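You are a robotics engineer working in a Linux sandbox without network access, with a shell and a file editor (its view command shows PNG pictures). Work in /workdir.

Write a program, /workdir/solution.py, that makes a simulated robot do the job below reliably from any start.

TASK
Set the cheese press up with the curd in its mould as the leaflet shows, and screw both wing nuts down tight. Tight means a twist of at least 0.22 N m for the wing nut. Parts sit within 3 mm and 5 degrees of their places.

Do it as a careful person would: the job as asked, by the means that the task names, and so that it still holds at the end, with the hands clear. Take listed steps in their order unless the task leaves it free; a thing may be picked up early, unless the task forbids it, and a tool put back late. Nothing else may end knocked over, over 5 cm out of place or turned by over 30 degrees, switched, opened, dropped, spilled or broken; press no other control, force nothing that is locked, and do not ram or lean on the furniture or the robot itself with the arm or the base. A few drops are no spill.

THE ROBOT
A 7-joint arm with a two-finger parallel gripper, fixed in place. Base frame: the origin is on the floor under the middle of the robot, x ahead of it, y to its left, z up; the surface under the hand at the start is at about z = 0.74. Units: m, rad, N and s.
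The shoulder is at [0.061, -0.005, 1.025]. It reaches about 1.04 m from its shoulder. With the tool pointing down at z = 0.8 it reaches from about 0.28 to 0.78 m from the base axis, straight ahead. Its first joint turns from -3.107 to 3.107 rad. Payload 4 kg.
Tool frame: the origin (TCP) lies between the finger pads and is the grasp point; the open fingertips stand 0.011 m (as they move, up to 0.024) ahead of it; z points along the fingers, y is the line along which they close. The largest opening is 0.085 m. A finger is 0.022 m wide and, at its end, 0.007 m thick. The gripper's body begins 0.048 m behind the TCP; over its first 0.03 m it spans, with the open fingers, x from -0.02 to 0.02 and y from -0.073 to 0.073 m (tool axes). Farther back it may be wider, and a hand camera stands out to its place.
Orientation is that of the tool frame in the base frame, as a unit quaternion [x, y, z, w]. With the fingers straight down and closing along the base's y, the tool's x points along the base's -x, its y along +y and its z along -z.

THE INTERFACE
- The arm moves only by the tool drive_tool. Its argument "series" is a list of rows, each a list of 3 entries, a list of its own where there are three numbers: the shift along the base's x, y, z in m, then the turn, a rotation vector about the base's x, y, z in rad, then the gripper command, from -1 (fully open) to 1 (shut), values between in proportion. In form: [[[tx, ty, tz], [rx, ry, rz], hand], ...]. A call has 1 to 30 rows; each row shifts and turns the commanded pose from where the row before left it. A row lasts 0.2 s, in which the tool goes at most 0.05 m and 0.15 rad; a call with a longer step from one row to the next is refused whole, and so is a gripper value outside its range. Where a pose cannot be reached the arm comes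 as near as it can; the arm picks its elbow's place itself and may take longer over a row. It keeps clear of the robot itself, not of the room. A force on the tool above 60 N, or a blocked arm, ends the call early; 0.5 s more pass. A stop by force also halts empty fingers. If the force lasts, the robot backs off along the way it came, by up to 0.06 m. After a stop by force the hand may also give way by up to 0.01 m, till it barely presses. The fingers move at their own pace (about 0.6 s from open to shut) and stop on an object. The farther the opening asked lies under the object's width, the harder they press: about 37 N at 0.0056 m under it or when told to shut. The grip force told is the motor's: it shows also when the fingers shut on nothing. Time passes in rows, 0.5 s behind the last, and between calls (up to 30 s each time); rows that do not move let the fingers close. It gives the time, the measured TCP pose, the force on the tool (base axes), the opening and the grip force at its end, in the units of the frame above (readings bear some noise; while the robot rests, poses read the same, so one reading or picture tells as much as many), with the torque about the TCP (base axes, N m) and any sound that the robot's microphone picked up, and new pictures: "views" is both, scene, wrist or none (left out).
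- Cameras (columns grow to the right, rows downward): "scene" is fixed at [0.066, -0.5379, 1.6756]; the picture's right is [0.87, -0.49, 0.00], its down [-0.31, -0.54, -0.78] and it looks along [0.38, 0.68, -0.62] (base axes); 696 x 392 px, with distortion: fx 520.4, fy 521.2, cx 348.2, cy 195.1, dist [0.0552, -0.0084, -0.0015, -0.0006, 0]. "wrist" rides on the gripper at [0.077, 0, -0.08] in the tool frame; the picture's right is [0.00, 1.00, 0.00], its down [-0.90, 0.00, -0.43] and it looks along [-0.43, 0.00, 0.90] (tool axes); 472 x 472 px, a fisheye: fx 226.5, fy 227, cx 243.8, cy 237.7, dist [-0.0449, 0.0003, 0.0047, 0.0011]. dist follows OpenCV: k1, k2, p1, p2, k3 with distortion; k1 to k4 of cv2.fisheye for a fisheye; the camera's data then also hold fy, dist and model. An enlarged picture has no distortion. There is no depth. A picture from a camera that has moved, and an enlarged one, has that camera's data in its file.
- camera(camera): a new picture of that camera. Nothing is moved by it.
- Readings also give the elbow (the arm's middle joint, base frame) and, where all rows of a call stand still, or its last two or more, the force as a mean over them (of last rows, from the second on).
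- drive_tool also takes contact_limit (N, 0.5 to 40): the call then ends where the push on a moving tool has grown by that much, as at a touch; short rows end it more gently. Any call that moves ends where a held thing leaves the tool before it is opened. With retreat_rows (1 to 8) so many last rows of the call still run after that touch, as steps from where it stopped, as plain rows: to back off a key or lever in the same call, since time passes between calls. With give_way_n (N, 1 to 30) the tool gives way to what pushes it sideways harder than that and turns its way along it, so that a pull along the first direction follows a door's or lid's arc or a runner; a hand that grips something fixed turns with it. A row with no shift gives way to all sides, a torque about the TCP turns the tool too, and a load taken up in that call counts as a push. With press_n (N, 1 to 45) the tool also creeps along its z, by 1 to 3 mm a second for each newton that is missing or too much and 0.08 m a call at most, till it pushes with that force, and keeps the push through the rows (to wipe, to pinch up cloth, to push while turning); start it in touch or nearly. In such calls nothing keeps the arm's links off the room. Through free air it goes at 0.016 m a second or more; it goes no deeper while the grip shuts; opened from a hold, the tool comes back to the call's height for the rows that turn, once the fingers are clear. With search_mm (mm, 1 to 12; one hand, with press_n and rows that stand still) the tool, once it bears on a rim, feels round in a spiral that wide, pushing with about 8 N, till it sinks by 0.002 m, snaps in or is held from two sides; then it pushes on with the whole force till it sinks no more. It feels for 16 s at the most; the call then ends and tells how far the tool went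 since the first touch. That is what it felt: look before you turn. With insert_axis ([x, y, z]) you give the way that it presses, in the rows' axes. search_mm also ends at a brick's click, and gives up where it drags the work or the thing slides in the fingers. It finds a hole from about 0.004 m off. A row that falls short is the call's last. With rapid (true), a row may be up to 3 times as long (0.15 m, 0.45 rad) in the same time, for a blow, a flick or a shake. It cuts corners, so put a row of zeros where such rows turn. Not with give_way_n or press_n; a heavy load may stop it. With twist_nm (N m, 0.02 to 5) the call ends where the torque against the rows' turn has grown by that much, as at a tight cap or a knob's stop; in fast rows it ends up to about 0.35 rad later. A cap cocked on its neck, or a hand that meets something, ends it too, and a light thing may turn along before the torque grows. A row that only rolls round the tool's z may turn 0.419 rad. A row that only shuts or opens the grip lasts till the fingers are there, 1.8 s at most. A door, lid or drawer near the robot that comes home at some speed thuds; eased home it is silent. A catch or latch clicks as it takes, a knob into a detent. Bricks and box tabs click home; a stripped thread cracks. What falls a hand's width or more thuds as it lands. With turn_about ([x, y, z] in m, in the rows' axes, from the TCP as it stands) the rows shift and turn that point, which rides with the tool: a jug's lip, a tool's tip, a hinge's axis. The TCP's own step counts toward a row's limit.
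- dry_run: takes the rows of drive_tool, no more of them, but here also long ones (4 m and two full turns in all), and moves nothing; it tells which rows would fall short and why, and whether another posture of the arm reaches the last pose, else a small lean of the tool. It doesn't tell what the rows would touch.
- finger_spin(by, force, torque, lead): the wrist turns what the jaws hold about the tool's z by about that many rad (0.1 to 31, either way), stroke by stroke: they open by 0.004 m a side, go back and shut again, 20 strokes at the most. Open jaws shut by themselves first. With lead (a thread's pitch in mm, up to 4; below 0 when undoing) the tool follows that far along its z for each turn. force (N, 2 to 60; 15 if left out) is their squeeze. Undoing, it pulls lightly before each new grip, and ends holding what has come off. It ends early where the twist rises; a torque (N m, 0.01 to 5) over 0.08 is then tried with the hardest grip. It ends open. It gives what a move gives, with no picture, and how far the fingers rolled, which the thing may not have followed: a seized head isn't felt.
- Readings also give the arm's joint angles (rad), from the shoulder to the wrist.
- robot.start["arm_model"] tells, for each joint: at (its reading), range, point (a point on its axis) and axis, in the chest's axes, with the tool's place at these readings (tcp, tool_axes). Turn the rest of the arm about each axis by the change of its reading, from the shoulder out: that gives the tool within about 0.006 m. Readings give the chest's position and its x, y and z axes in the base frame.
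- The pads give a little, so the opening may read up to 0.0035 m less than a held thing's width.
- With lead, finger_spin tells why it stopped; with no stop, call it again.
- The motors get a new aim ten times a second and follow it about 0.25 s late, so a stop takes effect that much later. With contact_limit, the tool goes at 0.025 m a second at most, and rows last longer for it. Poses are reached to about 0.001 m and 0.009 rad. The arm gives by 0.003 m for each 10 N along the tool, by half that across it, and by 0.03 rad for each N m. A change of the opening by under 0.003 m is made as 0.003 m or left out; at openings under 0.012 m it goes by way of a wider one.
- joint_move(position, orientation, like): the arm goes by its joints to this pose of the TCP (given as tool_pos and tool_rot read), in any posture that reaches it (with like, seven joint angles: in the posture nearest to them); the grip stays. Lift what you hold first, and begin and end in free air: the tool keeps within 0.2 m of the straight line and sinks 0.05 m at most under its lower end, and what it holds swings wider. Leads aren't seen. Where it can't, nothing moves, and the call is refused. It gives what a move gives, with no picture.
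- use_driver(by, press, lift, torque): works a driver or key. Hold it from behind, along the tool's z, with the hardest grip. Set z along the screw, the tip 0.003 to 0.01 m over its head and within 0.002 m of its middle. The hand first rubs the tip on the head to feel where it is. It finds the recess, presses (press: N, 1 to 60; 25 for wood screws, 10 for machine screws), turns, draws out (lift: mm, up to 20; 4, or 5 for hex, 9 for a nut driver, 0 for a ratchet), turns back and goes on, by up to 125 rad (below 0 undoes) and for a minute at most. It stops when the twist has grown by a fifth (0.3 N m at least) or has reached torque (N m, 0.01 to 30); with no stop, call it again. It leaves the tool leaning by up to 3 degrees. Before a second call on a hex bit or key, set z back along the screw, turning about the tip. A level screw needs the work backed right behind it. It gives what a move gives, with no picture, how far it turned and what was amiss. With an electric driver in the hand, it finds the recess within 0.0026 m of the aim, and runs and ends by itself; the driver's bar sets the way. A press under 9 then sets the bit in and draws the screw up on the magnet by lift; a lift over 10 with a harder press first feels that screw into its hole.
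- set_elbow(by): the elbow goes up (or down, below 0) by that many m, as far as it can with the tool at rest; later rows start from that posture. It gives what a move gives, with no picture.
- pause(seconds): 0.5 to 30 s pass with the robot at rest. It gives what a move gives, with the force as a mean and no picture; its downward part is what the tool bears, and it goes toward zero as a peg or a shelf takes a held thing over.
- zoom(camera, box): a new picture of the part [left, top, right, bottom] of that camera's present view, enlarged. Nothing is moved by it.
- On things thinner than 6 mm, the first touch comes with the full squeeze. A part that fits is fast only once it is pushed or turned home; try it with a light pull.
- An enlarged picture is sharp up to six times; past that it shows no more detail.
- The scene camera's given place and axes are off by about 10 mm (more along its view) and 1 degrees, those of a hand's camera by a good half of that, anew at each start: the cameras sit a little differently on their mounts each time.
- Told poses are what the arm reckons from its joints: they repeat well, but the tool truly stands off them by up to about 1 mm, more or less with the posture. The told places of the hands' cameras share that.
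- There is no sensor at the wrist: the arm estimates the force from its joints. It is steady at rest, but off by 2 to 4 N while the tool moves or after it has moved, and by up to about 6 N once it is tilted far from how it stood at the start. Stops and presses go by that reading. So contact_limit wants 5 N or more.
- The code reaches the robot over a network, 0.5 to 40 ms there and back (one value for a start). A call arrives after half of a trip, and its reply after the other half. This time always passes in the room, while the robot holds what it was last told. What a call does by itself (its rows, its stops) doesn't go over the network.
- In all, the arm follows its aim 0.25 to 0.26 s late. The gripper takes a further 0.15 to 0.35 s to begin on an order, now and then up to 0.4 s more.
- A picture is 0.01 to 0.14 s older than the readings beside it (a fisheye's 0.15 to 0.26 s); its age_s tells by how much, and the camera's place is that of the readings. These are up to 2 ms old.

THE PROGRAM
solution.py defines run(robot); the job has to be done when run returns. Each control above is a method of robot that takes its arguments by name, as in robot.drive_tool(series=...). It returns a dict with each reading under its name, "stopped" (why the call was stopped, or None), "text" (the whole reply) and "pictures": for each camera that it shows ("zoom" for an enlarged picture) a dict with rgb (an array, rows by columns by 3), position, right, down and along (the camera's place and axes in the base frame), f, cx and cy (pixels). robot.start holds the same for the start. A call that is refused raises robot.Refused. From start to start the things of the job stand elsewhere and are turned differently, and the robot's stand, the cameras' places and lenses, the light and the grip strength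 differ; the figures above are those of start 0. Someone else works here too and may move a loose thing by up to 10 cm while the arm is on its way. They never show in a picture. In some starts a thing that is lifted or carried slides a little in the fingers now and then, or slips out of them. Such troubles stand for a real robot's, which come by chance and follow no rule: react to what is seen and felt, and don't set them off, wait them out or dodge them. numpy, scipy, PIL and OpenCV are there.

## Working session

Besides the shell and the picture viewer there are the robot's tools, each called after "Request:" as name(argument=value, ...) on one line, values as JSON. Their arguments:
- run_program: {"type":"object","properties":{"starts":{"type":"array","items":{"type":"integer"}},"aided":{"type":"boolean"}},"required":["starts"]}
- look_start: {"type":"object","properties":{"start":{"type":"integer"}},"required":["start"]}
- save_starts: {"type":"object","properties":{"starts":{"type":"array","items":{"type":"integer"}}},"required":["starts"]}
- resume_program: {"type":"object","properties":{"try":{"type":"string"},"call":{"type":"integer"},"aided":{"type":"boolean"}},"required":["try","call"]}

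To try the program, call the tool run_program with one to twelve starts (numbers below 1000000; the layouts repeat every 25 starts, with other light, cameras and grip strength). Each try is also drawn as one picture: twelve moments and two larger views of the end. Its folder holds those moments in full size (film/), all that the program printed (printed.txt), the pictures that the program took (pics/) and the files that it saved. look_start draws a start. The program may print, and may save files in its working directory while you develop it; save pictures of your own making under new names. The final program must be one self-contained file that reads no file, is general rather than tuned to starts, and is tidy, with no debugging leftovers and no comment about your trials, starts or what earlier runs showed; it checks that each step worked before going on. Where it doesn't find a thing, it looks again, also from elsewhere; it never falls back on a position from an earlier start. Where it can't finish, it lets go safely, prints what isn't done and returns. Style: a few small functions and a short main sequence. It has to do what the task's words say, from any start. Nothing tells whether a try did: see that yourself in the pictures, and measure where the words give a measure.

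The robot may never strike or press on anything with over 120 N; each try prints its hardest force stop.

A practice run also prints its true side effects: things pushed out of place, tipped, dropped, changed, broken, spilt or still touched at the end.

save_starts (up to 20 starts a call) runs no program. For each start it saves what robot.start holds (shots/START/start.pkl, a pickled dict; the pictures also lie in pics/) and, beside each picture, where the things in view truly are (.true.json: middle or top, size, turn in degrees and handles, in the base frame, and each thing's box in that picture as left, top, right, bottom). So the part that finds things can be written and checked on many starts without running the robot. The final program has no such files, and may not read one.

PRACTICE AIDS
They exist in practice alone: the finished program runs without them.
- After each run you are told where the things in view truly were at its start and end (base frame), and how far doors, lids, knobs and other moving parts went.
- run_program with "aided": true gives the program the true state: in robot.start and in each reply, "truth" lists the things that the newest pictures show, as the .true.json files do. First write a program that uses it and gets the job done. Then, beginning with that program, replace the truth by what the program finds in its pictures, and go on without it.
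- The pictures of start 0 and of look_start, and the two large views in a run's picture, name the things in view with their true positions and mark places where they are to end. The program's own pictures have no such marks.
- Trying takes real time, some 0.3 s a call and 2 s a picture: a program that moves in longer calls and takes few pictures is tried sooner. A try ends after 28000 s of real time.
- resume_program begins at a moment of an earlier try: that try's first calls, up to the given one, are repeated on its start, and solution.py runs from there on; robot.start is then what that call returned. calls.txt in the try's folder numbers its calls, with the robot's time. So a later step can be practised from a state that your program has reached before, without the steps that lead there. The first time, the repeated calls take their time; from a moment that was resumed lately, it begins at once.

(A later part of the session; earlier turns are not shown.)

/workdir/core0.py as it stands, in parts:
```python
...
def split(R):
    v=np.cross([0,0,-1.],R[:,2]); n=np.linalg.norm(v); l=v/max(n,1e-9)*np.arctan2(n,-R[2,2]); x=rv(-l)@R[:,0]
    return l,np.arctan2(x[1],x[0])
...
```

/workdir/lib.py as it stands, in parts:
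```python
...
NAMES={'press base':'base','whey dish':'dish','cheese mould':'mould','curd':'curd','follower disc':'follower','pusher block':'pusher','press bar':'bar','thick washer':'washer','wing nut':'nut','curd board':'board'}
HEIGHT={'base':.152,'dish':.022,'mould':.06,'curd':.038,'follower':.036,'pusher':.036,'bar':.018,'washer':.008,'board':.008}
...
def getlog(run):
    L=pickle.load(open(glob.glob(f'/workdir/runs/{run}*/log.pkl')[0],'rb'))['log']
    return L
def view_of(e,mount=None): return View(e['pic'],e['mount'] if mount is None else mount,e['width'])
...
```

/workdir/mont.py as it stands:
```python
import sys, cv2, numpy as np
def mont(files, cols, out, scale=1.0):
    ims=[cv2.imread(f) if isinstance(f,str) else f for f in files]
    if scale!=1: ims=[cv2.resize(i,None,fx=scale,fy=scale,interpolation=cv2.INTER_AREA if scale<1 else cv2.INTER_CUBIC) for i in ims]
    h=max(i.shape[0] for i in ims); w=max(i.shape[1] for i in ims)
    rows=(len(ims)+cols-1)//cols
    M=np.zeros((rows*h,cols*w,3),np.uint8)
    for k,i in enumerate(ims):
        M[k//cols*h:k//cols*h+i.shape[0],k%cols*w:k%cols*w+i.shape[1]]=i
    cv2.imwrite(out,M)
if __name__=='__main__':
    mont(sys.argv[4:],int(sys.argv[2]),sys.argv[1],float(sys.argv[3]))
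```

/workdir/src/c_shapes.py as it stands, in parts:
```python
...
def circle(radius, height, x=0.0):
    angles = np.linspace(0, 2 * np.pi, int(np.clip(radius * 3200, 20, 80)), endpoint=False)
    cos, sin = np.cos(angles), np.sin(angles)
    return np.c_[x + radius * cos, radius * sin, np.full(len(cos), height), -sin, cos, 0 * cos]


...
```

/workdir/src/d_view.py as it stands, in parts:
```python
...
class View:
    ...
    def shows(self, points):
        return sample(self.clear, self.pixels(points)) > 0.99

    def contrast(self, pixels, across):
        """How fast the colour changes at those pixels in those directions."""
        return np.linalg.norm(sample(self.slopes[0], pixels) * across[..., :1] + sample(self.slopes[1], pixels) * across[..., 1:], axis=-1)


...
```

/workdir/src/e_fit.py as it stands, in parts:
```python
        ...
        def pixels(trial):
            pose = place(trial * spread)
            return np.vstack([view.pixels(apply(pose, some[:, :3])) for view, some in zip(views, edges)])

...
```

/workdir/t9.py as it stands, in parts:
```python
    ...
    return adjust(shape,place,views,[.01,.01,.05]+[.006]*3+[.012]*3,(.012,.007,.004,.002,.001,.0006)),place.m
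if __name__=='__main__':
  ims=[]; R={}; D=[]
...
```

```bash
cd /workdir; cat src/d_view.py src/e_fit.py src/f_find.py
```

```text
# ---------------------------------------------------------------- pictures

MOUNT = frame([0.0769, 0, -0.081], -0.4451 * Y) @ frame(turn=np.pi / 2 * Z)
FAINT = 0.02


def sample(image, pixels):
    if not pixels.size:
        return np.zeros(pixels.shape[:-1] + image.shape[2:])
    flat = np.clip(pixels, -9, 9999).astype(np.float32).reshape(-1, pixels.shape[-2], 2)
    return cv2.remap(image, flat, None, cv2.INTER_LINEAR).reshape(pixels.shape[:-1] + image.shape[2:])


def lens_of(picture):
    return np.array([[picture["f"], 0, picture["cx"]], [0, picture["fy"], picture["cy"]], [0, 0, 1]]), np.array(picture["dist"])


def tool_of(picture):
    axes = np.array([picture["right"], picture["down"], picture["along"]]).T
    return frame(picture["position"], Rotation.from_matrix(axes).as_rotvec()) @ inverse(MOUNT)


class View:
    """An enlarged picture of the hand camera, with the hand's pose and opening at that moment."""

    def __init__(self, picture, mount, opening):
        self.tool = tool_of(picture)
        self.camera = self.tool @ mount
        self.focal, self.centre = picture["f"], np.array([picture["cx"], picture["cy"]])
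        self.tone = np.log(cv2.GaussianBlur(picture["rgb"].astype(np.float32), (0, 0), 0.9) + 25)
        self.slopes = [cv2.Sobel(self.tone, -1, *order, scale=1 / 8) for order in ((1, 0), (0, 1))]
        self.clear = np.pad(np.ones(np.subtract(self.tone.shape[:2], 2), np.float32), 1)
        for solid in hand_shape(opening):
            outline = cv2.convexHull(self.pixels(apply(self.tool, np.vstack(solid.rings))).astype(np.int32))
            cv2.fillConvexPoly(self.clear, outline, 0)
        self.clear = cv2.erode(self.clear, np.ones((7, 7)))
        self.opening = opening
        self.raw = picture

    def pixels(self, points):
        rays = (points - self.camera[:3, 3]) @ self.camera[:3, :3]
        return self.focal * rays[..., :2] / np.maximum(rays[..., 2:], 0.005) + self.centre

    def shows(self, points):
        return sample(self.clear, self.pixels(points)) > 0.99

    def contrast(self, pixels, across):
        """How fast the colour changes at those pixels in those directions."""
        return np.linalg.norm(sample(self.slopes[0], pixels) * across[..., :1] + sample(self.slopes[1], pixels) * across[..., 1:], axis=-1)


class Eye:
    """The hand camera, with its true place on the hand once that is measured."""

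    def __init__(self, robot, arm):
        self.robot, self.arm = robot, arm
        self.lens = robot.start["pictures"]["wrist"]
        self.mount = MOUNT

    def whole(self):
        self.arm.rest()
        return self.robot.camera(camera="wrist")["pictures"]["wrist"]

    def zoom(self, middle, half):
        """An enlarged picture of a square that is given by the slopes of its rays."""
        corners = np.clip(middle + half * np.array([[-1, -1], [1, -1], [1, 1], [-1, 1]]), -2, 2)
        u, v = cv2.fisheye.distortPoints(corners[None].astype(float), *lens_of(self.lens))[0].T
        box = np.clip([max(u[0], u[3]), max(v[0], v[1]), min(u[1], u[2]), min(v[2], v[3])], 0, len(self.lens["rgb"]) - 1)
        self.arm.rest()
        picture = self.robot.zoom(camera="wrist", box=[int(edge) for edge in box])["pictures"]["zoom"]
        return View(picture, self.mount, self.arm.reading["width"])

    def look(self, point, radius):
        """An enlarged picture of a ball of that radius round the point."""
        ray = apply(inverse(self.arm.pose @ self.mount), point)
        return self.zoom(ray[:2] / ray[2], max(0.15, radius * np.linalg.norm(ray) / ray[2] ** 2))


# ---------------------------------------------------------------- fitting shapes to pictures

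def sight_lines(points, eye):
    ways = (eye - points) / np.linalg.norm(eye - points, axis=1, keepdims=True)
    return points[:, None] + ways[:, None] * np.r_[0.001:0.02:0.0015, 0.02:0.13:0.003][:, None]


def own_edges(shape, pose, eye):
    """The shape's edge points, in its own frame, that it does not itself hide from the eye."""
    eye = apply(inverse(pose), eye)
    edges = np.vstack([solid.edges(eye) for solid in shape])
    return edges[distance(shape, np.eye(4), sight_lines(edges[:, :3], eye)).min(axis=1) > -0.0002]


def visible_edges(shape, pose, view, others=()):
    """Those of its edge points that are in the picture, behind neither the hand nor the other parts."""
    edges = own_edges(shape, pose, view.camera[:3, 3])
    edges = edges[view.shows(apply(pose, edges[:, :3]))]
    for other in others:
        lines = sight_lines(apply(pose, edges[:, :3]), view.camera[:3, 3])
        edges = edges[distance(other.shape, other.pose, lines).min(axis=1) > -0.0002]
    return edges


def drawn(edges, pose, view):
    """Where edge points fall in the picture, the directions across them, and their pixels to the metre."""
    points = apply(pose, edges[:, :3])
    pixels = view.pixels(points)
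    along = view.pixels(apply(pose, edges[:, :3] + 1e-4 * edges[:, 3:])) - pixels
    across = along[:, ::-1] * [1, -1] / (np.linalg.norm(along, axis=1, keepdims=True) + 1e-9)
    return pixels, across, view.focal / apply(inverse(view.camera), points)[:, 2]


def nearest_edges(edges, pose, view, reach):
    """For each edge point: the picture's edge next to it, the direction across, and how much it counts."""
    pixels, across, scale = drawn(edges, pose, view)
    steps = np.linspace(-2.5, 2.5, 51)
    spans = across * np.maximum(reach * scale, 1.0)[:, None]
    profile = view.contrast(pixels[:, None] + spans[:, None] * steps[:, None], across[:, None])
    profile = np.sqrt(ndimage.gaussian_filter1d(profile ** 2, 4, axis=1))
    left, middle, right = profile[:, :-2], profile[:, 1:-1], profile[:, 2:]
    merit = middle * np.exp(-steps[1:-1] ** 2) * (middle > left) * (middle >= right)
    best = np.arange(len(edges)), merit.argmax(axis=1)
    fine = 0.05 * (left[best] - right[best]) / np.minimum(left[best] - 2 * middle[best] + right[best], -1e-9)
    found = pixels + spans * (steps[1:-1][best[1]] + np.clip(fine, -0.05, 0.05))[:, None]
    return found, across / np.linalg.norm(spans, axis=1, keepdims=True), merit[best] / (merit[best] + FAINT)


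def adjust(shape, place, views, spread, reaches, others=()):
    """Finds the small changes, each of about its spread, that lay the shape's edges on those seen.

    place(changes) gives the shape's pose, and may also move the views' cameras.
    """
    spread = np.asarray(spread, float)
    changes = np.zeros(len(spread))
    for reach in reaches:
        pose = place(changes * spread)
        edges = [visible_edges(shape, pose, view, others) for view in views]

        def pixels(trial):
            pose = place(trial * spread)
            return np.vstack([view.pixels(apply(pose, some[:, :3])) for view, some in zip(views, edges)])

        for _ in range(4):
            slopes = np.array([pixels(changes + step) for step in 0.01 * np.eye(len(spread))])
            now, pose = pixels(changes), place(changes * spread)
            seen = [nearest_edges(some, pose, view, reach) for some, view in zip(edges, views)]
            found, across, weight = (np.concatenate(column) for column in zip(*seen))
            gaps, slopes = ((found - now) * across).sum(axis=1), ((slopes - now) / 0.01 * across).sum(axis=2)
            weight = weight / (1 + (gaps / 0.6) ** 2)
            changes += np.linalg.solve(slopes * weight @ slopes.T + np.eye(len(spread)), slopes @ (weight * gaps) - changes)
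    return place(changes * spread)


def agreement(shape, pose, views, others=()):
    """How well the shape's edges show in the pictures, from 0 to 1."""
    scores = []
    for view in views:
        pixels, across, _ = drawn(visible_edges(shape, pose, view, others), pose, view)
        crossing, running = view.contrast(pixels, across) ** 2, view.contrast(pixels, across[:, ::-1] * [1, -1]) ** 2
        scores.extend((crossing - running) / (crossing + running + FAINT ** 2))
    return sum(scores) / max(len(scores), 30)


# ---------------------------------------------------------------- finding things

# For each part: points on a face that shows from above, that face's tone (red less green, blue less
# green, green; as logarithms) and how much this tone may differ.
WING_FACES = np.array([(x * side, y, z) for x, z in ((0.013, 0.011), (0.016, 0.017)) for y in (-0.002, 0.002) for side in (-1, 1)])
FACES = {
    "base": (circle(0.05, 0.022), (0.04, -0.05, 4.55), (0.08, 0.1, 0.5)),
    "dish": (circle(0.02, 0.005), (0.09, -0.13, 5.15), (0.08, 0.1, 0.4)),
    "mould": (circle(0.02, 0.06), (0.26, -0.26, 4.05), (0.2, 0.2, 0.5)),
    "curd": (circle(0.012, 0.038), (0.11, -0.23, 5.2), (0.08, 0.1, 0.4)),
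    "follower": (circle(0.019, 0.012), (0.26, -0.35, 4.9), (0.09, 0.14, 0.45)),
    "pusher": (circle(0.012, 0.036), (0.28, -0.21, 4.45), (0.13, 0.15, 0.55)),
    "bar": (circle(0.01, 0.018), (0.26, -0.35, 4.95), (0.09, 0.15, 0.45)),
    "washer": (circle(0.009, 0.008), (0.8, -0.11, 4.35), (0.3, 0.14, 0.6)),
    "nut": (WING_FACES, (0.2, -0.65, 5.0), (0.25, 0.45, 0.9)),
    "board": (circle(0.02, 0.008), (0.3, -0.42, 4.75), (0.09, 0.12, 0.4)),
}
OUTLINE_HEIGHT = {"base": 0.023, "dish": 0.022, "mould": 0.06, "curd": 0.043, "follower": 0.012, "pusher": 0.036,
                  "bar": 0.018, "washer": 0.008, "nut": 0.01, "board": 0.008}
TURNS = {"base": np.arange(0, np.pi, 0.06), "bar": np.arange(0, np.pi, 0.05), "nut": np.arange(0, 2 * np.pi, 0.17)}
ON_ITS_SIDE = frame(0.00875 * Z, np.pi / 2 * X)
ON_A_TOP = np.array([0.005, 0.005, 0.0004, 0.003, 0.003, 0.1])
CELL = 0.0015


class Part:
    def __init__(self, name, pose):
        self.name, self.shape, self.pose = name, SHAPES[name], pose

    @property
    def place(self):
        return self.pose[:3, 3]

    def clouds(self):
        """Points on each of its solids."""
        return [apply(self.pose, np.vstack([solid.edges(eye)[:, :3] for eye in (X, Y)])[::2]) for solid in self.shape]


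def line_chart(views, middle, reach):
    """The edges seen on the level through middle, from above; a complex number holds each one's doubled angle."""
    steps = np.arange(-reach, reach, CELL)
    grid = middle + np.stack(np.broadcast_arrays(steps, steps[:, None], 0.0), axis=-1)
    lines, count = 0, 0
    for view in views:
        tone = sample(view.tone, view.pixels(grid))
        slope = (cv2.Sobel(tone, -1, 1, 0) + 1j * cv2.Sobel(tone, -1, 0, 1)) / 8
        seen = cv2.erode(view.shows(grid).astype(np.uint8), np.ones((3, 3)))
        lines += seen * (slope ** 2).sum(axis=2) / ((np.abs(slope) ** 2).sum(axis=2) + 0.03 ** 2)
        count += seen
    return ndimage.gaussian_filter(lines / np.maximum(count, 1), 0.8), grid


def likely_poses(name, views, middle, reach):
    """Poses on the table at which the part's outline shows best, each with its score."""
    rest, level = ON_ITS_SIDE if name == "nut" else np.eye(4), OUTLINE_HEIGHT[name]
    edges = own_edges(SHAPES[name], rest, 9 * Z)
    points, ways = apply(rest, edges[:, :3]), edges[:, 3:] @ rest[:3, :3].T
    flat = (abs(points[:, 2] - level) < 0.0055) & (abs(ways[:, 2]) < 0.5)
    points, ways = points[flat, :2] @ [1, 1j] / CELL, ways[flat, :2] @ [1, 1j]
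    size = int(abs(points).max()) + 2
    lines, grid = line_chart(views, np.r_[middle[:2], TABLE + level], reach + size * CELL)
    turns, scores = TURNS.get(name, [0.0]), []
    for turn in turns:
        kernel, spots = np.zeros((2 * size + 1,) * 2, complex), points * np.exp(1j * turn) + size * (1 + 1j)
        np.add.at(kernel, (np.rint(spots.imag).astype(int), np.rint(spots.real).astype(int)), -(ways * np.exp(1j * turn)) ** 2)
        scores.append(sum(cv2.filter2D(half(lines).astype(np.float32), -1, half(kernel) / len(points)) for half in (np.real, np.imag)))
    best, turned = np.max(scores, axis=0), np.argmax(scores, axis=0)
    peaks = (best == ndimage.maximum_filter(best, 11)) & (np.linalg.norm(grid[..., :2] - middle[:2], axis=2) < reach)
    found = sorted(zip(*np.nonzero(peaks)), key=lambda at: -best[at])[:40]
    return [(best[at], frame(grid[at] - level * Z, turns[turned[at]] * Z) @ rest) for at in found]


def off_colour(name, pose, views):
    """How far the part's face is from its usual colour: about 0 for a match, up to 1."""
    face, usual, leeway = FACES[name]
    points = apply(pose, face[:, :3])
    tones = np.vstack([sample(view.tone, view.pixels(points))[view.shows(points)] for view in views])
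    if not len(tones):
        return 0.3
    red, green, blue = np.median(tones, axis=0)
    return min(1.0, 0.15 * (((np.array([red - green, blue - green, green]) - usual) / leeway) ** 2).sum())


def fitted(name, pose, views, spread=ON_A_TOP, others=(), reach=0.004):
    reaches = np.geomspace(reach, 0.0006, 4)
    return adjust(SHAPES[name], lambda changes: nudged(pose, changes), views, spread, reaches, others)


def find(name, views, middle, reach, others=()):
    """The best match for the part near middle, away from the other parts, with its score."""
    spread = ON_A_TOP + (name == "curd") * np.array([0, 0, 0.005, 0.15, 0.15, 0])
    guesses = [(score - off_colour(name, pose, views), pose) for score, pose in likely_poses(name, views, middle, reach)
               if all(distance(other.shape, other.pose, pose[:3, 3] + 0.005 * Z) > 0.006 for other in others if other.name != "board")]
    best = 0.0, None
    for _, pose in sorted(guesses, key=lambda guess: -guess[0])[:3]:
        near = [view for view in views if view.shows(np.vstack(Part(name, pose).clouds())).mean() > 0.2]
        if near:
            pose = fitted(name, pose, near, spread, others, 0.006)
            score = agreement(SHAPES[name], pose, near, others) - off_colour(name, pose, near)
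            best = max(best, (score, pose), key=lambda match: match[0])
    return best


def stereo_points(first, second, mount):
    """Points of the room, from two fisheye pictures that were taken a few centimetres apart."""
    greys = [cv2.cvtColor(shot["rgb"], cv2.COLOR_RGB2GRAY) for shot in (first, second)]
    here = cv2.goodFeaturesToTrack(greys[0], 4000, 0.001, 3)
    there = cv2.calcOpticalFlowPyrLK(*greys, here, None, winSize=(13, 13))[0]
    back = cv2.calcOpticalFlowPyrLK(*greys[::-1], there, None, winSize=(13, 13))[0]
    cameras, rays = [tool_of(shot) @ mount for shot in (first, second)], []
    for shot, camera, pixels in zip((first, second), cameras, (here, there)):
        slopes = cv2.fisheye.undistortPoints(pixels, *lens_of(shot))[:, 0]
        rays.append(np.c_[slopes, np.ones(len(slopes))] @ camera[:3, :3].T)
    normal, step = np.cross(*rays), (cameras[1] - cameras[0])[:3, 3]
    size = np.linalg.norm(normal, axis=1) + 1e-9
    depth = (np.cross(step, rays[1]) * normal).sum(axis=1) / size ** 2
    good = (np.linalg.norm(back - here, axis=2)[:, 0] < 0.3) & (abs(normal @ step) / size < 0.002) & (depth > 0.1)
    return (cameras[0][:3, 3] + rays[0] * depth[:, None])[good]


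def steep_faces(cloud):
    """Evenly spread points on the walls and boards that the cloud shows, down to the table."""
    chance, faces = np.random.default_rng(0), [np.zeros((0, 3))]
    while len(cloud) > 60 and len(faces) < 5:
        a, b, c = cloud[chance.integers(len(cloud), size=(3, 1500))]
        normals = np.cross(b - a, c - a)
        normals /= np.linalg.norm(normals, axis=1, keepdims=True) + 1e-12
        gaps = abs(normals @ cloud.T - (normals * a).sum(axis=1, keepdims=True))
        steep = np.linalg.norm(normals[:, :2], axis=1) > 0.6
        gap = gaps[((gaps < 0.007).sum(axis=1) * steep).argmax()]
        on, cloud = cloud[gap < 0.01], cloud[gap > 0.025]
        if len(on) < 60:
            break
        middle = on.mean(axis=0)
        normal = np.linalg.svd(on - middle, full_matrices=False)[2][2]
        along = np.cross(normal, Z) / np.linalg.norm(normal[:2])
        up = np.cross(along, normal)
        margin, top = (0.25, 1.4) if abs(normal[2]) < 0.25 else (0.025, np.percentile(on[:, 2], 99) + 0.02)
        ends = np.percentile((on - middle) @ along, [1, 99]) + [-margin, margin]
        rises = (np.arange(TABLE, top, 0.015) - middle[2]) / up[2]
        faces.append(np.array([middle + far * along + rise * up for far in np.arange(*ends, 0.015) for rise in rises]))
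    return np.vstack(faces)
```

```bash
cd /workdir; cat src/g_plan.py src/h_cell.py
```

```text
# ---------------------------------------------------------------- planning

# For each part: its width in the fingers, the opening asked to hold it, the openings to take it and to
# let it go, and how high the fingertips stay over its underside.
GRIPS = {
    "dish": (0.004, 0.0, 0.03, 0.02, None),
    "mould": (0.057, 0.052, 0.077, 0.07, 0.038),
    "curd": (0.047, 0.044, 0.07, 0.06, 0.024),
    "follower": (0.018, 0.01, 0.04, 0.026, 0.016),
    "pusher": (0.04, 0.032, 0.06, 0.052, 0.02),
    "bar": (0.03, 0.022, 0.05, 0.042, 0.003),
    "washer": (0.025, 0.017, 0.045, 0.036, 0.0015),
    "nut": (0.0414, 0.033, 0.06, 0.054, 0.0015),
}
OVERHEAD = 0.99
ALL_ROUND = np.radians(np.arange(0, 360, 15))


def pitched_grasp(width, height, pitch):
    """The hand astride the z axis, closing along y and leant about it, with its lowest corner at that height."""
    tips = np.array([0.012 * np.sin(pitch), 0, height + 0.011 * abs(np.sin(pitch))])
    return hand_pose(tips, 0, lean_toward(0, pitch)) @ frame(-fingertip(width) * Z)


def grasps(part):
    """The hand's poses in the part's frame, each with a price, and the turns of the part that make no difference."""
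    width, height = GRIPS[part.name][0], GRIPS[part.name][4]
    if part.name == "dish":
        rim = frame([0, 0.0525, 0.022], -0.45 * X) @ frame(0.011 * Z)
        return [(0, rim @ hand_pose(0 * Z, yaw)) for yaw in (0, np.pi)], ALL_ROUND
    pitches, own, spins = np.radians([0, 8, 16, 24, 32, 40, -10, -20]), np.eye(4), ALL_ROUND
    if part.name == "bar":
        spins = [0, np.pi]
    elif part.name == "nut" and part.pose[2, 2] > 0.7:
        own, spins = frame(0.008 * Z, np.pi / 2 * Z), [0, np.pi]
    elif part.name == "nut":
        pitches, spins = np.radians([0, -12, -24, -36, 10, 20]), [0 if part.pose[2, 1] > 0 else np.pi]
        own = inverse(ON_ITS_SIDE) @ frame(-0.0157 * Y, -np.pi / 2 * Z)
    return [(4 * pitch ** 2, own @ pitched_grasp(width, height, pitch)) for pitch in pitches], spins


def backed_off(pose, by=0.03):
    return pose @ frame(-by * Z)


def overhead(pose):
    return pulled_in(shifted(pose, max(0.0, OVERHEAD - pose[2, 3]) * Z))


class Clutter:
    """The points round a place that the hand has to keep clear of."""

    def __init__(self, room, parts, place):
        clouds = [room] + [cloud for part in parts for cloud in part.clouds()]
        clouds = [cloud[np.linalg.norm(cloud - place, axis=1) < 0.42] for cloud in clouds]
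        clouds = [np.vstack([clouds[0], 9 * Z])] + [cloud for cloud in clouds[1:] if len(cloud)]
        self.points, self.starts = np.vstack(clouds), np.cumsum([0] + [len(cloud) for cloud in clouds[:-1]])

    def gaps(self, shape, pose):
        """The gap to each solid, to the room (less a margin for its rough measure) and to the table."""
        gaps = np.minimum.reduceat(distance(shape, pose, self.points), self.starts)
        lowest = min(apply(pose, np.vstack(solid.rings))[:, 2].min() for solid in WRIST)
        return np.r_[gaps[0] - 0.012, gaps[1:], lowest - TABLE - 0.005]

    def price(self, shape, pose):
        gaps = self.gaps(shape, pose)
        return ((np.maximum(0.016 - gaps, 0) / 0.008) ** 2).sum() + 30 * (gaps < 0.001).sum()


def best_pose(poses, clutter, opening):
    """The price and the index of the pose that is easiest to reach and has most room."""
    shape, best = hand_shape(opening) + WRIST, (np.inf, 0)
    prices = [strain(pose) + strain(shifted(pose, 0.05 * Z)) / 4 for pose in poses]
    for index in np.argsort(prices):
        if prices[index] < best[0]:
            crowding = max(clutter.price(shape, pose) for pose in (poses[index], backed_off(poses[index])))
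            best = min(best, (prices[index] + crowding, index))
    return best


def flight(start, goal, room, opening):
    """Poses from one overhead pose to another; the hand turns where there is most room for it."""
    here, there = start[:3, 3], goal[:3, 3]
    middle = (here + there) / 2
    shape, clutter, best = hand_shape(opening) + WRIST, Clutter(room, [], middle), (np.inf, None)
    for via in (middle, here, there, middle - 0.1 * heading(bearing(middle)), middle + 0.1 * heading(bearing(middle))):
        before, after = shifted(start, via - here), shifted(goal, via - there)
        for long_way in (False, True):
            poses = route(start, before) + route(before, after, long_way=long_way) + route(after, goal)
            poses = [pulled_in(pose) for pose in poses]
            price = 0.02 * len(poses) + max(map(strain, poses))
            if price < best[0]:
                price += max(clutter.price(shape, pose) for pose in poses[::3])
                best = min(best, (price, poses), key=lambda choice: choice[0])
    return best[1]


# ---------------------------------------------------------------- the work

# For each part: how high it sits over the table, how far above that it first meets the press, and the part
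# that centres it.
SEATS = {
    "dish": (0.022, 0.003, "base"),
    "mould": (0.029, 0.004, "dish"),
    "curd": (0.029, 0.06, "mould"),
    "follower": (0.067, 0.022, "mould"),
    "pusher": (0.079, 0.024, "follower"),
    "bar": (0.115, 0.037, "base"),
    "washer": (0.133, 0.019, "base"),
    "nut": (0.148, 0.004, "base"),
}
KIT = ["dish", "mould", "curd", "bar", "follower", "washer", "washer", "nut", "nut", "pusher", "board"]
IN_THE_HAND = np.array([0.003, 0.001, 0.003, 0.03, 0.08, 0.03])
SURE = 0.3


class Cell:
    """The robot, with what it knows of the room, the press and the loose parts."""

    def __init__(self, robot):
        self.robot, self.arm = robot, Arm(robot)
        self.eye = Eye(robot, self.arm)
        self.room, self.press, self.loose = np.zeros((0, 3)), None, []
        self.centres = {"base": np.zeros(3)}
        self.held, self.hold = None, None

    def others(self, part):
        return [other for other in [self.press] + self.loose if other is not part]

    def drive(self, poses, **limits):
        """Runs through poses in free air, and checks that nothing was met or lost on the way."""
        for _ in range(4):
            why = self.arm.follow(poses, **limits)
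            if not why:
                return
            if self.held:
                self.check_hold([self.eye.look(apply(self.arm.pose, self.hold[:3, 3]), 0.06)])
            if "left the tool" not in why:
                raise Missed(f"the arm stopped: {why}")
            nearest = np.argmin([np.linalg.norm(pose - self.arm.aim) for pose in poses])
            poses = route(self.arm.aim, poses[nearest]) + poses[nearest + 1:]
        raise Missed("the part does not stay in the fingers")

    def rise(self):
        if self.arm.aim[2, 3] < OVERHEAD - 0.003:
            top = shifted(self.arm.aim, (OVERHEAD - self.arm.aim[2, 3]) * Z)
            self.drive([pulled_in(pose) for pose in route(self.arm.aim, top, 0.03)])

    def fly(self, goal):
        self.rise()
        self.drive(flight(self.arm.aim, overhead(goal), self.room, self.arm.opening))

    def lower(self, goal):
        self.drive([pulled_in(pose) for pose in route(self.arm.aim, goal, 0.01)[:-1]] + [goal], contact_limit=10)

    def look_down(self, far, direction, aside=0.0):
        """Puts the camera over a point of the table, looking straight down."""
        place = SHOULDER + (far - 0.035) * heading(direction) + aside * heading(direction + np.pi / 2) + 0.045 * Z
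        goal = hand_pose(place, direction, lean_toward(direction, 0.445))
        self.drive(route(self.arm.aim, goal)) if aside else self.fly(goal)

    def find_press(self):
        scene = self.robot.start["pictures"]["scene"]
        ahead = bearing(scene["position"] + scene["along"] * (TABLE - scene["position"][2]) / scene["along"][2])
        for turn in (0, -0.35, 0.25, -0.7):
            self.look_down(0.52, ahead + turn)
            view = self.eye.zoom(np.array([0, -0.3]), 0.75)
            score, pose = find("base", [view], SHOULDER + 0.62 * heading(ahead + turn), 0.3)
            if score > 0.4:
                return Part("base", pose)
        raise Trouble("the press base is not to be seen")

    def calibrate(self, views):
        """Measures the camera's place on the hand, from pictures of the base from all sides."""
        def place(changes):
            self.eye.mount = nudged(MOUNT, changes[3:])
            for view in views:
                view.camera = view.tool @ self.eye.mount
            return nudged(self.press.pose, np.r_[changes[:2], 0, 0, 0, changes[2]])

        spread = [0.01, 0.01, 0.05] + [0.006] * 3 + [0.012] * 3
        self.press.pose = adjust(self.press.shape, place, views, spread, (0.012, 0.007, 0.004, 0.002, 0.001, 0.0006))

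    def survey(self):
        """Finds the base, the walls and boards round it, and the loose parts."""
        self.press = self.find_press()
        ahead, views, pairs = bearing(self.press.place), [], []
        for far, turn in ((0.43, 0.3), (0.62, 0.25), (0.62, -0.27), (0.43, -0.33)):
            self.look_down(far, ahead + turn)
            views.append(self.eye.zoom(np.array([0, -0.2]), 0.58))
            if far > 0.5:
                first = self.eye.whole()
                self.look_down(far, ahead + turn, -0.035 * np.sign(turn))
                pairs.append((first, self.eye.whole()))
        close = []
        for roll in (-1.7, 0, 1.5, 2.5):
            self.fly(backed_off(hand_pose(self.press.place + 0.02 * Z, ahead + roll, lean_toward(ahead, 0.3)), 0.245))
            close.append(self.eye.look(self.press.place + 0.05 * Z, 0.115))
        self.calibrate(views + close)
        cloud = np.vstack([stereo_points(*pair, self.eye.mount) for pair in pairs])
        near = np.linalg.norm(cloud - self.press.place, axis=1) < 0.7
        self.room = steep_faces(cloud[near & (cloud[:, 2] > TABLE + 0.03)])
        for name in KIT:
            score, pose = find(name, views, self.press.place, 0.42, self.others(None))
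            if score > 0.2:
                self.loose.append(Part(name, pose))

    def seat(self, name, side=0):
        """Where the part belongs; side is the post, for washers and nuts."""
        height, _, guide = SEATS[name]
        return self.press.pose @ frame(self.centres[guide] * [1, 1, 0] + [side * POST_X, 0, height])

    def plan(self, part, seat):
        """The hand's poses to take the part and to let it go in its seat."""
        choices, spins = grasps(part)
        seat = shifted(seat, 0.038 * (part.name == "curd") * Z)
        at_part, at_seat = (Clutter(self.room, self.others(part), pose[:3, 3]) for pose in (part.pose, seat))
        best = np.inf, None, None
        for price, grasp in choices:
            takes = [part.pose @ frame(turn=spin * Z) @ grasp for spin in spins]
            puts = [seat @ frame(turn=spin * Z) @ grasp for spin in (spins if part.name == "bar" else ALL_ROUND)]
            if price < best[0]:
                take_price, take = best_pose(takes, at_part, GRIPS[part.name][2])
                put_price, put = best_pose(puts, at_seat, GRIPS[part.name][3])
                best = min(best, (price + take_price + put_price, takes[take], puts[put]), key=lambda choice: choice[0])
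        self.price = best[0]
        return best[1:]

    def sight(self, part, views=()):
        """Looks for the part where it was, then round about; returns how far it is from there."""
        size, before = np.linalg.norm(np.vstack(part.clouds()) - part.place, axis=1).max(), part.place
        for reach in (0.015, 0.13):
            view = self.eye.look(part.place + 0.01 * Z, size + reach)
            score, pose = find(part.name, [view], part.place, reach, self.others(part))
            if score > SURE:
                part.pose = pose
                return np.linalg.norm(part.place - before)
        raise Missed(f"the {part.name} is not where it was")

    def take(self, part, seat):
        """Picks the part up; returns the hand's pose for its seat."""
        self.arm.grip(GRIPS[part.name][2])
        for _ in range(4):
            self.fly(self.plan(part, seat)[0])
            if self.sight(part) > 0.015:
                continue
            take, put = self.plan(part, seat)
            self.fly(backed_off(take))
            self.lower(shifted(backed_off(take), 0.03 * Z))
            before = part.pose
            if self.sight(part) < 0.006:
                break
        else:
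            raise Missed(f"the {part.name} does not stay in its place")
        take = carried(part.name, before, part.pose) @ take
        self.lower(backed_off(take, 0.02))
        self.arm.move(take, 0.003, contact_limit=7)
        self.arm.grip(GRIPS[part.name][1])
        self.held, self.hold = part, inverse(self.arm.pose) @ part.pose
        return put

    def check_hold(self, views):
        """Measures how the part sits in the fingers."""
        part, tool = self.held, views[0].tool
        pose = adjust(part.shape, lambda changes: tool @ nudged(self.hold, changes), views, IN_THE_HAND, (0.003, 0.0018, 0.001, 0.0006))
        self.score = agreement(part.shape, pose, views)
        if self.score < SURE or self.arm.reading["width"] < GRIPS[part.name][0] - 0.0035:
            self.held = None
            raise Missed(f"the {part.name} is not in the fingers")
        part.pose, self.hold = pose, inverse(tool) @ pose

    def line_up(self, part, side):
        """Looks at the held part and the press together; returns the hand's pose that would seat it."""
        self.arm.rest()
        pose, seat = self.arm.pose @ self.hold, self.seat(part.name, side)
        size = np.linalg.norm(np.vstack(Part(part.name, np.eye(4)).clouds()), axis=1).max()
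        spots = [(-POST_X, 0, 0), (POST_X, 0, 0)] if part.name == "bar" else [(0, 0, 0)]
        views = [self.eye.look(apply(pose, spot), 0.04 if part.name == "bar" else size + 0.025) for spot in spots]
        self.check_hold(views)
        press = adjust(self.press.shape, lambda changes: nudged(self.press.pose, changes), views,
                       [0.002, 0.002, 0.0003, 0.001, 0.001, 0.005], (0.002, 0.001, 0.0006), [part])
        return carried(part.name, part.pose, press @ inverse(self.press.pose) @ seat) @ views[0].tool

    def put(self, part, side, goal):
        """Carries the held part to its seat, lowers it in and lets go."""
        entry = SEATS[part.name][1]
        self.fly(goal)
        goal = self.line_up(part, side)
        for _ in range(5):
            self.lower(shifted(goal, (entry + 0.008) * Z))
            goal = self.line_up(part, side)
            self.arm.move(shifted(goal, (entry + 0.004) * Z), 0.003)
            clutter, low = Clutter(self.room, [self.press], goal[:3, 3]), shifted(goal, 0.0003 * Z)
            while clutter.gaps(hand_shape(self.arm.reading["width"]), low)[1:].min() < 0.001:
                low = shifted(low, 0.001 * Z)
            self.arm.move(low, 0.002, contact_limit=6)
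            if self.arm.pose[2, 3] < low[2, 3] + 0.002:
                self.held = None
                self.arm.grip(GRIPS[part.name][3])
                self.arm.move(backed_off(self.arm.aim, 0.035), 0.01)
                return
        raise Trouble(f"the {part.name} does not go into its seat")

    def check_seat(self, part, side):
        """Looks from two heights whether the part sits where it belongs; it then counts as part of the press."""
        seat = self.seat(part.name, side)
        size = np.linalg.norm(np.vstack(Part(part.name, np.eye(4)).clouds()), axis=1).max()
        views = [self.eye.look(seat[:3, 3] + 0.015 * Z, size + 0.02)]
        self.rise()
        views.append(self.eye.look(self.press.place + 0.06 * Z, 0.11))
        part.pose = carried(part.name, part.pose, seat) @ part.pose
        self.press.pose = adjust(self.press.shape, lambda changes: nudged(self.press.pose, changes), views,
                                 [0.002, 0.002, 1e-5, 1e-5, 1e-5, 0.02], (0.003, 0.0018, 0.001, 0.0006), [part])
        part.pose = fitted(part.name, part.pose, views, [0.002, 0.002, 0.002, 0.03, 0.03, 0.1], [self.press], 0.002)
        self.score = agreement(part.shape, part.pose, views, [self.press])
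        self.off = inverse(self.seat(part.name, side)) @ part.pose
        within = inverse(self.press.pose) @ part.pose
        self.centres[part.name] = within[:3, 3]
        self.loose.remove(part)
        upright = carried(part.name, within, frame(np.r_[within[:2, 3], SEATS[part.name][0]])) @ within
        self.press.shape = self.press.shape + [Placed(solid, upright) for solid in part.shape]

    def install(self, name, side=0):
        seat = self.seat(name, side)
        part = min((part for part in self.loose if part.name == name), key=lambda part: np.linalg.norm(part.place - seat[:3, 3]))
        self.put(part, side, self.take(part, seat))
        self.check_seat(part, side)


def carried(name, pose, goal):
    """The least motion that brings the part from its pose to the goal, given its symmetry."""
    if name == "bar" or (name == "nut" and goal[2, 2] < 0.7):
        moves = [goal @ frame(turn=spin * Z) @ inverse(pose) for spin in (0, np.pi)]
        return max(moves, key=np.trace)
    return frame(goal[:3, 3], swing(pose[:3, 2], goal[:3, 2])) @ frame(-pose[:3, 3])


def run(robot):
    cell = Cell(robot)
    cell.survey()
    for name in ("dish", "mould", "curd", "follower", "pusher", "bar"):
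        cell.install(name)
    for side in (-1, 1):
        cell.install("washer", side)
    cell.install("nut", 1)
```

```bash
cd /workdir; cat dev.py lib.py ov.py mk.sh
```

```text
# ================================================================ development wrapper
import pickle, traceback, time
np.set_printoptions(precision=1, suppress=True, linewidth=200)
NAMES={'press base':'base','whey dish':'dish','cheese mould':'mould','curd':'curd','follower disc':'follower','pusher block':'pusher','press bar':'bar','thick washer':'washer','wing nut':'nut','curd board':'board'}
HEIGHT={'base':.152,'dish':.022,'mould':.06,'curd':.038,'follower':.036,'pusher':.036,'bar':.018,'washer':.008,'board':.008,'nut':.023}
LOG=[]; LINES=[]; STATE={'n':0,'truth':[],'stack':[]}
def say(*a): LINES.append('%3d '%STATE['n']+' '.join(('%.2f'%x if isinstance(x,float) else str(x)) for x in a))
class Spy:
    def __init__(s,r): s.r=r; s.start=r.start; s.Refused=r.Refused
    def __getattr__(s,name):
        def call(**k):
            out=getattr(s.r,name)(**k); STATE['n']+=1
            if out.get('truth') and name in('zoom','camera'): STATE['truth']=out['truth']
            if out.get('stopped') or 'out of reach' in out['text']: say('   STOP',name,out.get('stopped') or out['text'][:160],out.get('wrist_force'))
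            if name in('zoom','camera'):
                c=STATE['cell']
                LOG.append(dict(n=STATE['n'],pic=list(out['pictures'].values())[0],truth=out.get('truth'),stack=list(STATE['stack']),width=c.arm.reading['width'],mount=c.eye.mount,q=c.arm.reading['joint angles'],
                    press=c.press and (c.press.pose,len(c.press.shape)),loose=[(p.name,p.pose) for p in c.loose],held=c.held and (c.held.name,c.hold)))
            return out
        return call
def err(part,pose=None):
    pose=part.pose if pose is None else pose
    c=apply(pose,HEIGHT[part.name]/2*Z); T=[t for t in STATE['truth'] if NAMES.get(t['name'])==part.name]
    if not T: return ''
    t=min(T,key=lambda t:np.linalg.norm(t['centre']-c))
    return 'err %s tilt %.0f/%.0f'%((c-t['centre'])*1e3,np.degrees(np.arccos(min(1,pose[2,2]))),t['tilt'])
def watch(name,after=None):
    f=getattr(Cell,name)
    def g(self,*a,**k):
        STATE['cell']=self; STATE['stack'].append(name+''.join(' '+getattr(x,'name',x) for x in a[:1] if isinstance(x,(str,Part))))
        try: out=f(self,*a,**k)
        except Trouble as e:
            if not hasattr(e,'told'): e.told=1; say('!!',name,e,getattr(self,'score',''))
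            raise
        finally: STATE['stack'].pop()
        if after: after(self,out,*a)
        return out
    setattr(Cell,name,g)
def deg(T): return np.degrees(np.arccos(-T[2,2])),np.degrees(wrap(lean_and_yaw(T)[1]-bearing(T[:3,3])))
_find=find
def find(*a,**k):
    out=_find(*a,**k); STATE.setdefault('scores',[]).append('%s %.2f'%(a[0],out[0])); return out
def scores(): return ' '.join(STATE.pop('scores',[]))
watch('survey',lambda c,o:say('survey',scores(),'room',len(c.room),'mount',(c.eye.mount-MOUNT)[:3,3]*1e3))
watch('plan',lambda c,o,p,s:say('plan',p.name,'price',float(c.price),'take %.0f/%.0f'%deg(o[0]),'put %.0f/%.0f'%deg(o[1])))
watch('sight',lambda c,o,p,*a:say('  sight',scores(),'moved %.1f'%(o*1e3),err(p)))
watch('take',lambda c,o,p,s:say('  took w %.1f g %.1f'%(c.arm.reading['width']*1e3,c.arm.reading['gripper_force']),np.array(c.arm.reading['joint angles'])))
_hold=Cell.check_hold
def check_hold(c,views):
    h=c.hold; _hold(c,views); say('  hold',float(c.score),'slid',(c.hold-h)[:3,3]*1e3,np.degrees(turn_of(c.hold@inverse(h))),err(c.held))
Cell.check_hold=check_hold; watch('check_hold')
watch('line_up',lambda c,o,p,s:say('  line',(o-c.arm.pose)[:3,3]*1e3,np.degrees(turn_of(o@inverse(c.arm.pose)))))
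watch('put',lambda c,o,p,*a:say('  put',np.array(c.arm.reading['joint angles'])))
watch('check_seat',lambda c,o,p,s:say('  seat',float(c.score),c.off[:3,3]*1e3,'tilt %.1f'%np.degrees(np.arccos(min(1,c.off[2,2]))),err(p),'press',err(c.press)))
watch('install')
_run=run
def run(robot):
    t=time.process_time()
    try: _run(Spy(robot))
    except Exception: say(traceback.format_exc()); print(traceback.format_exc()[-300:])
    open('log.txt','w').write('\n'.join(LINES)+'\n'); pickle.dump(dict(log=LOG,room=STATE['cell'].room),open('log.pkl','wb'))
    print('cpu %.0f'%(time.process_time()-t),*[l[:110] for l in LINES if '!!' in l],sep='\n')
import glob,pickle,time,sys,os
for _f in sorted(glob.glob('/workdir/src/[a-y]_*.py')): exec(compile(open(_f).read(),_f,'exec'))
from mont import mont
np.set_printoptions(precision=2,suppress=True,linewidth=170)
NAMES={'press base':'base','whey dish':'dish','cheese mould':'mould','curd':'curd','follower disc':'follower','pusher block':'pusher','press bar':'bar','thick washer':'washer','wing nut':'nut','curd board':'board'}
HEIGHT={'base':.152,'dish':.022,'mould':.06,'curd':.038,'follower':.036,'pusher':.036,'bar':.018,'washer':.008,'board':.008}
def true_poses(truth):
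    out=[]
    for t in truth:
        k=NAMES.get(t['name'])
        if not k: continue
        c=np.array(t['centre']); yaw=np.radians(t['yaw'])
        if k=='nut': P=frame(c,yaw*Z)@frame(turn=np.pi/2*X)@frame(-.0115*Z)
        else: P=frame(c-HEIGHT[k]/2*Z,yaw*Z)
        out.append((k,P))
    return out
def load(s):
    L=pickle.load(open(f'/workdir/data/{s}.pkl','rb'))
    import lay
    T=true_poses(L['truth'])
    if not any(k=='board' for k,_ in T):
        T+=[x for x in true_poses(lay.things(s%25)) if x[0]=='board']
    return L,T
def overlay(view,items,others=(),scale=1,crop=None):
    im=view.raw['rgb'][...,::-1].copy()
    if scale!=1: im=cv2.resize(im,None,fx=scale,fy=scale,interpolation=cv2.INTER_CUBIC)
    for shape,pose in items:
        e=visible_edges(shape,pose,view,others)
        for u in view.pixels(apply(pose,e[:,:3])): cv2.circle(im,tuple(int(round(((a+.5)*scale-.5)*16)) for a in u),12,(0,255,0),-1,cv2.LINE_AA,4)
    return im
def getlog(run):
    L=pickle.load(open(glob.glob(f'/workdir/runs/{run}*/log.pkl')[0],'rb'))['log']
    return L
def view_of(e,mount=None): return View(e['pic'],e['mount'] if mount is None else mount,e['width'])
def after(L,e):
    return L[min(len(L)-1,[x['n'] for x in L].index(e['n'])+1)]
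from lib import *
L=getlog(sys.argv[1]); ims=[]; sc=float(os.environ.get('S',1.05))
for n in map(int,sys.argv[3:]):
    e=[x for x in L if x['n']<=n][-1]; nx=after(L,e); v=view_of(e); items=[]
    if e['held']:
        h=(nx['held'] or e['held'])[1]; items=[(SHAPES[e['held'][0]],v.tool@h)]
    else:
        items=[(SHAPES[k],P) for k,P in nx['loose']]
    im=overlay(v,items if not os.environ.get('RAW') else [],scale=sc)
    if not os.environ.get('RAW'):
        c=cv2.resize(v.clear,im.shape[:2]); im[cv2.Canny((c*255).astype(np.uint8),50,100)>0]=(255,0,255)
    cv2.putText(im,str(e['n']),(5,20),0,.6,(255,255,255),2); ims.append(im)
mont(ims,int(sys.argv[2]),'pics/m.png')
#!/bin/sh
cd /workdir; cat src/[a-y]_*.py dev.py $1 > solution.py; python3 -m py_compile solution.py
```

```bash
cd /workdir; cat > rz.py <<'EOF'
from lib import *
def rzmap(name,runs,rs,zs,maxd=.26):
    acc=np.zeros((len(zs),len(rs)));n=0
    ang=np.linspace(0,2*np.pi,90,endpoint=False)
    for run in runs:
        L=getlog(run); mount=L[-1]['mount']
        for e in L:
            if 'dist' in e['pic'] and e['pic'].get('model'): continue
            if not e['truth']: continue
            for t in e['truth']:
                if NAMES.get(t['name'])!=name or t['tilt']>1.5: continue
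                v=view_of(e,mount); c=np.array(t['centre'])-HEIGHT[name]/2*Z
                if np.linalg.norm(v.camera[:3,3]-c)>maxd or not v.shows(c[None]+circle(rs[-1]*.7,.01)[:,:3]).mean()>.5: continue
                if not any(name in s for s in e['stack']): continue
                R,ZZ=np.meshgrid(rs,zs)
                P=c+np.stack([R[...,None]*np.cos(ang),R[...,None]*np.sin(ang),ZZ[...,None]+0*ang],-1)
                T=np.stack([-np.sin(ang),np.cos(ang),0*ang],-1)
                px=v.pixels(P); al=v.pixels(P+1e-4*T)-px; al/=np.linalg.norm(al,axis=-1,keepdims=True); ac=al[...,::-1]*[1,-1]
                k=v.contrast(px,ac); ok=v.shows(P)
                acc+=(k/(k+.04)*ok).sum(-1)/np.maximum(ok.sum(-1),30); n+=1
    return acc/max(n,1),n
if __name__=='__main__':
    import matplotlib; matplotlib.use('Agg'); import matplotlib.pyplot as plt
    runs=sys.argv[1].split(','); names=sys.argv[2:]
    RG={'dish':(.02,.062,-.004,.03),'mould':(.018,.036,-.004,.068),'curd':(.014,.032,-.004,.046),'follower':(.003,.032,-.004,.042),'pusher':(.003,.026,-.004,.042),'washer':(.002,.017,-.004,.013)}
    fig,ax=plt.subplots(1,len(names),figsize=(4.2*len(names),7),squeeze=False)
    for a,nm in zip(ax[0],names):
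        r0,r1,z0,z1=RG[nm]; rs=np.arange(r0,r1,.0002); zs=np.arange(z0,z1,.0003)
        m,n=rzmap(nm,runs,rs,zs)
        a.imshow(m,origin='lower',extent=[rs[0]*1e3,rs[-1]*1e3,zs[0]*1e3,zs[-1]*1e3],aspect='auto'); a.set_title(f'{nm} {n}')
        pk=(m==ndimage.maximum_filter(m,9)); idx=sorted(zip(*np.nonzero(pk)),key=lambda i:-m[i])[:6]
        print(nm,n,[(round(rs[j]*1e3,1),round(zs[i]*1e3,1),round(m[i,j],2)) for i,j in idx])
    plt.tight_layout(); plt.savefig('pics/m.png',dpi=70)
EOF
python3 -c "import matplotlib" ; python3 rz.py 016 dish mould curd follower pusher washer; ls runs; nproc
```

```text
002_start0
003_start0
004_start3
005_start3
006_start3
007_start3
008_start3
009_start3
010_start3
011_start3
012_start3
013_start25
013_start34
014_start25
014_start34
015_start26
015_start27
015_start28
015_start29
015_start30
015_start31
015_start32
015_start33
015_start35
015_start36
015_start37
016_start28
2Traceback (most recent call last):
  File "<string>", line 1, in <module>
    import matplotlib
ModuleNotFoundError: No module named 'matplotlib'
Traceback (most recent call last):
  File "/workdir/rz.py", line 23, in <module>
    import matplotlib; matplotlib.use('Agg'); import matplotlib.pyplot as plt
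    ^^^^^^^^^^^^^^^^^
ModuleNotFoundError: No module named 'matplotlib'
```

```bash
cd /workdir; python3 - <<'EOF'
s=open('rz.py').read()
i=s.index("if __name__")
s=s[:i]+'''if __name__=='__main__':
    runs=sys.argv[1].split(','); names=sys.argv[2:]
    RG={'dish':(.02,.062,-.004,.03),'mould':(.018,.036,-.004,.068),'curd':(.014,.032,-.004,.046),'follower':(.003,.032,-.004,.042),'pusher':(.003,.026,-.004,.042),'washer':(.002,.017,-.004,.013)}
    ims=[]
    for nm in names:
        r0,r1,z0,z1=RG[nm]; rs=np.arange(r0,r1,.0002); zs=np.arange(z0,z1,.0003)
        m,n=rzmap(nm,runs,rs,zs)
        im=cv2.applyColorMap(cv2.resize(((m-m.min())/(m.max()-m.min())*255).astype(np.uint8)[::-1],(400,400),interpolation=cv2.INTER_CUBIC),cv2.COLORMAP_VIRIDIS)
        for r in np.arange(np.ceil(r0*200)*5,r1*1e3,5): cv2.putText(im,'|%d'%r,(int((r/1e3-r0)/(r1-r0)*400)-2,395),0,.4,(255,255,255))
        for z in np.arange(0,z1*1e3,5): cv2.putText(im,'-%d'%z,(0,int(400-(z/1e3-z0)/(z1-z0)*400)+4),0,.4,(255,255,255))
        cv2.putText(im,nm,(150,15),0,.5,(255,255,255)); ims.append(im)
        pk=(m==ndimage.maximum_filter(m,9)); idx=sorted(zip(*np.nonzero(pk)),key=lambda i:-m[i])[:6]
        print(nm,n,[(float(round(rs[j]*1e3,1)),float(round(zs[i]*1e3,1)),float(round(m[i,j],2))) for i,j in idx])
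    mont(ims,3,'pics/m.png')
'''
open('rz.py','w').write(s)
EOF
time python3 rz.py 016 dish mould curd follower pusher washer
```

```text
dish 4 [(52.8, 19.1, 0.72), (51.6, 20.0, 0.71), (55.4, 22.4, 0.68), (52.4, 23.0, 0.68), (34.0, 8.0, 0.67), (31.0, 10.4, 0.67)]
mould 7 [(26.6, 62.6, 0.73), (28.2, 62.6, 0.69), (28.2, -2.2, 0.59), (31.0, 58.4, 0.55), (23.8, 67.1, 0.55), (35.0, 54.5, 0.48)]
curd 3 [(24.2, 39.2, 0.59), (20.2, 45.8, 0.38), (31.6, 27.8, 0.35), (30.0, 30.2, 0.34), (29.2, 18.5, 0.33), (24.4, 5.0, 0.33)]
follower 4 [(7.6, 38.3, 0.57), (24.8, 14.6, 0.48), (25.8, 5.0, 0.46), (26.8, 8.0, 0.45), (24.8, 1.4, 0.45), (26.6, 19.4, 0.44)]
pusher 5 [(19.4, 37.7, 0.58), (20.4, 3.5, 0.44), (19.8, 1.7, 0.43), (25.8, 14.6, 0.43), (20.2, 41.6, 0.42), (24.6, 3.2, 0.41)]
washer 9 [(4.6, 9.2, 0.59), (12.8, 9.8, 0.58), (4.2, 4.7, 0.46), (12.6, 1.7, 0.44), (2.0, 11.6, 0.39), (3.4, 0.8, 0.36)]
real	0m9.003s
user	0m8.468s
sys	0m1.090s
```

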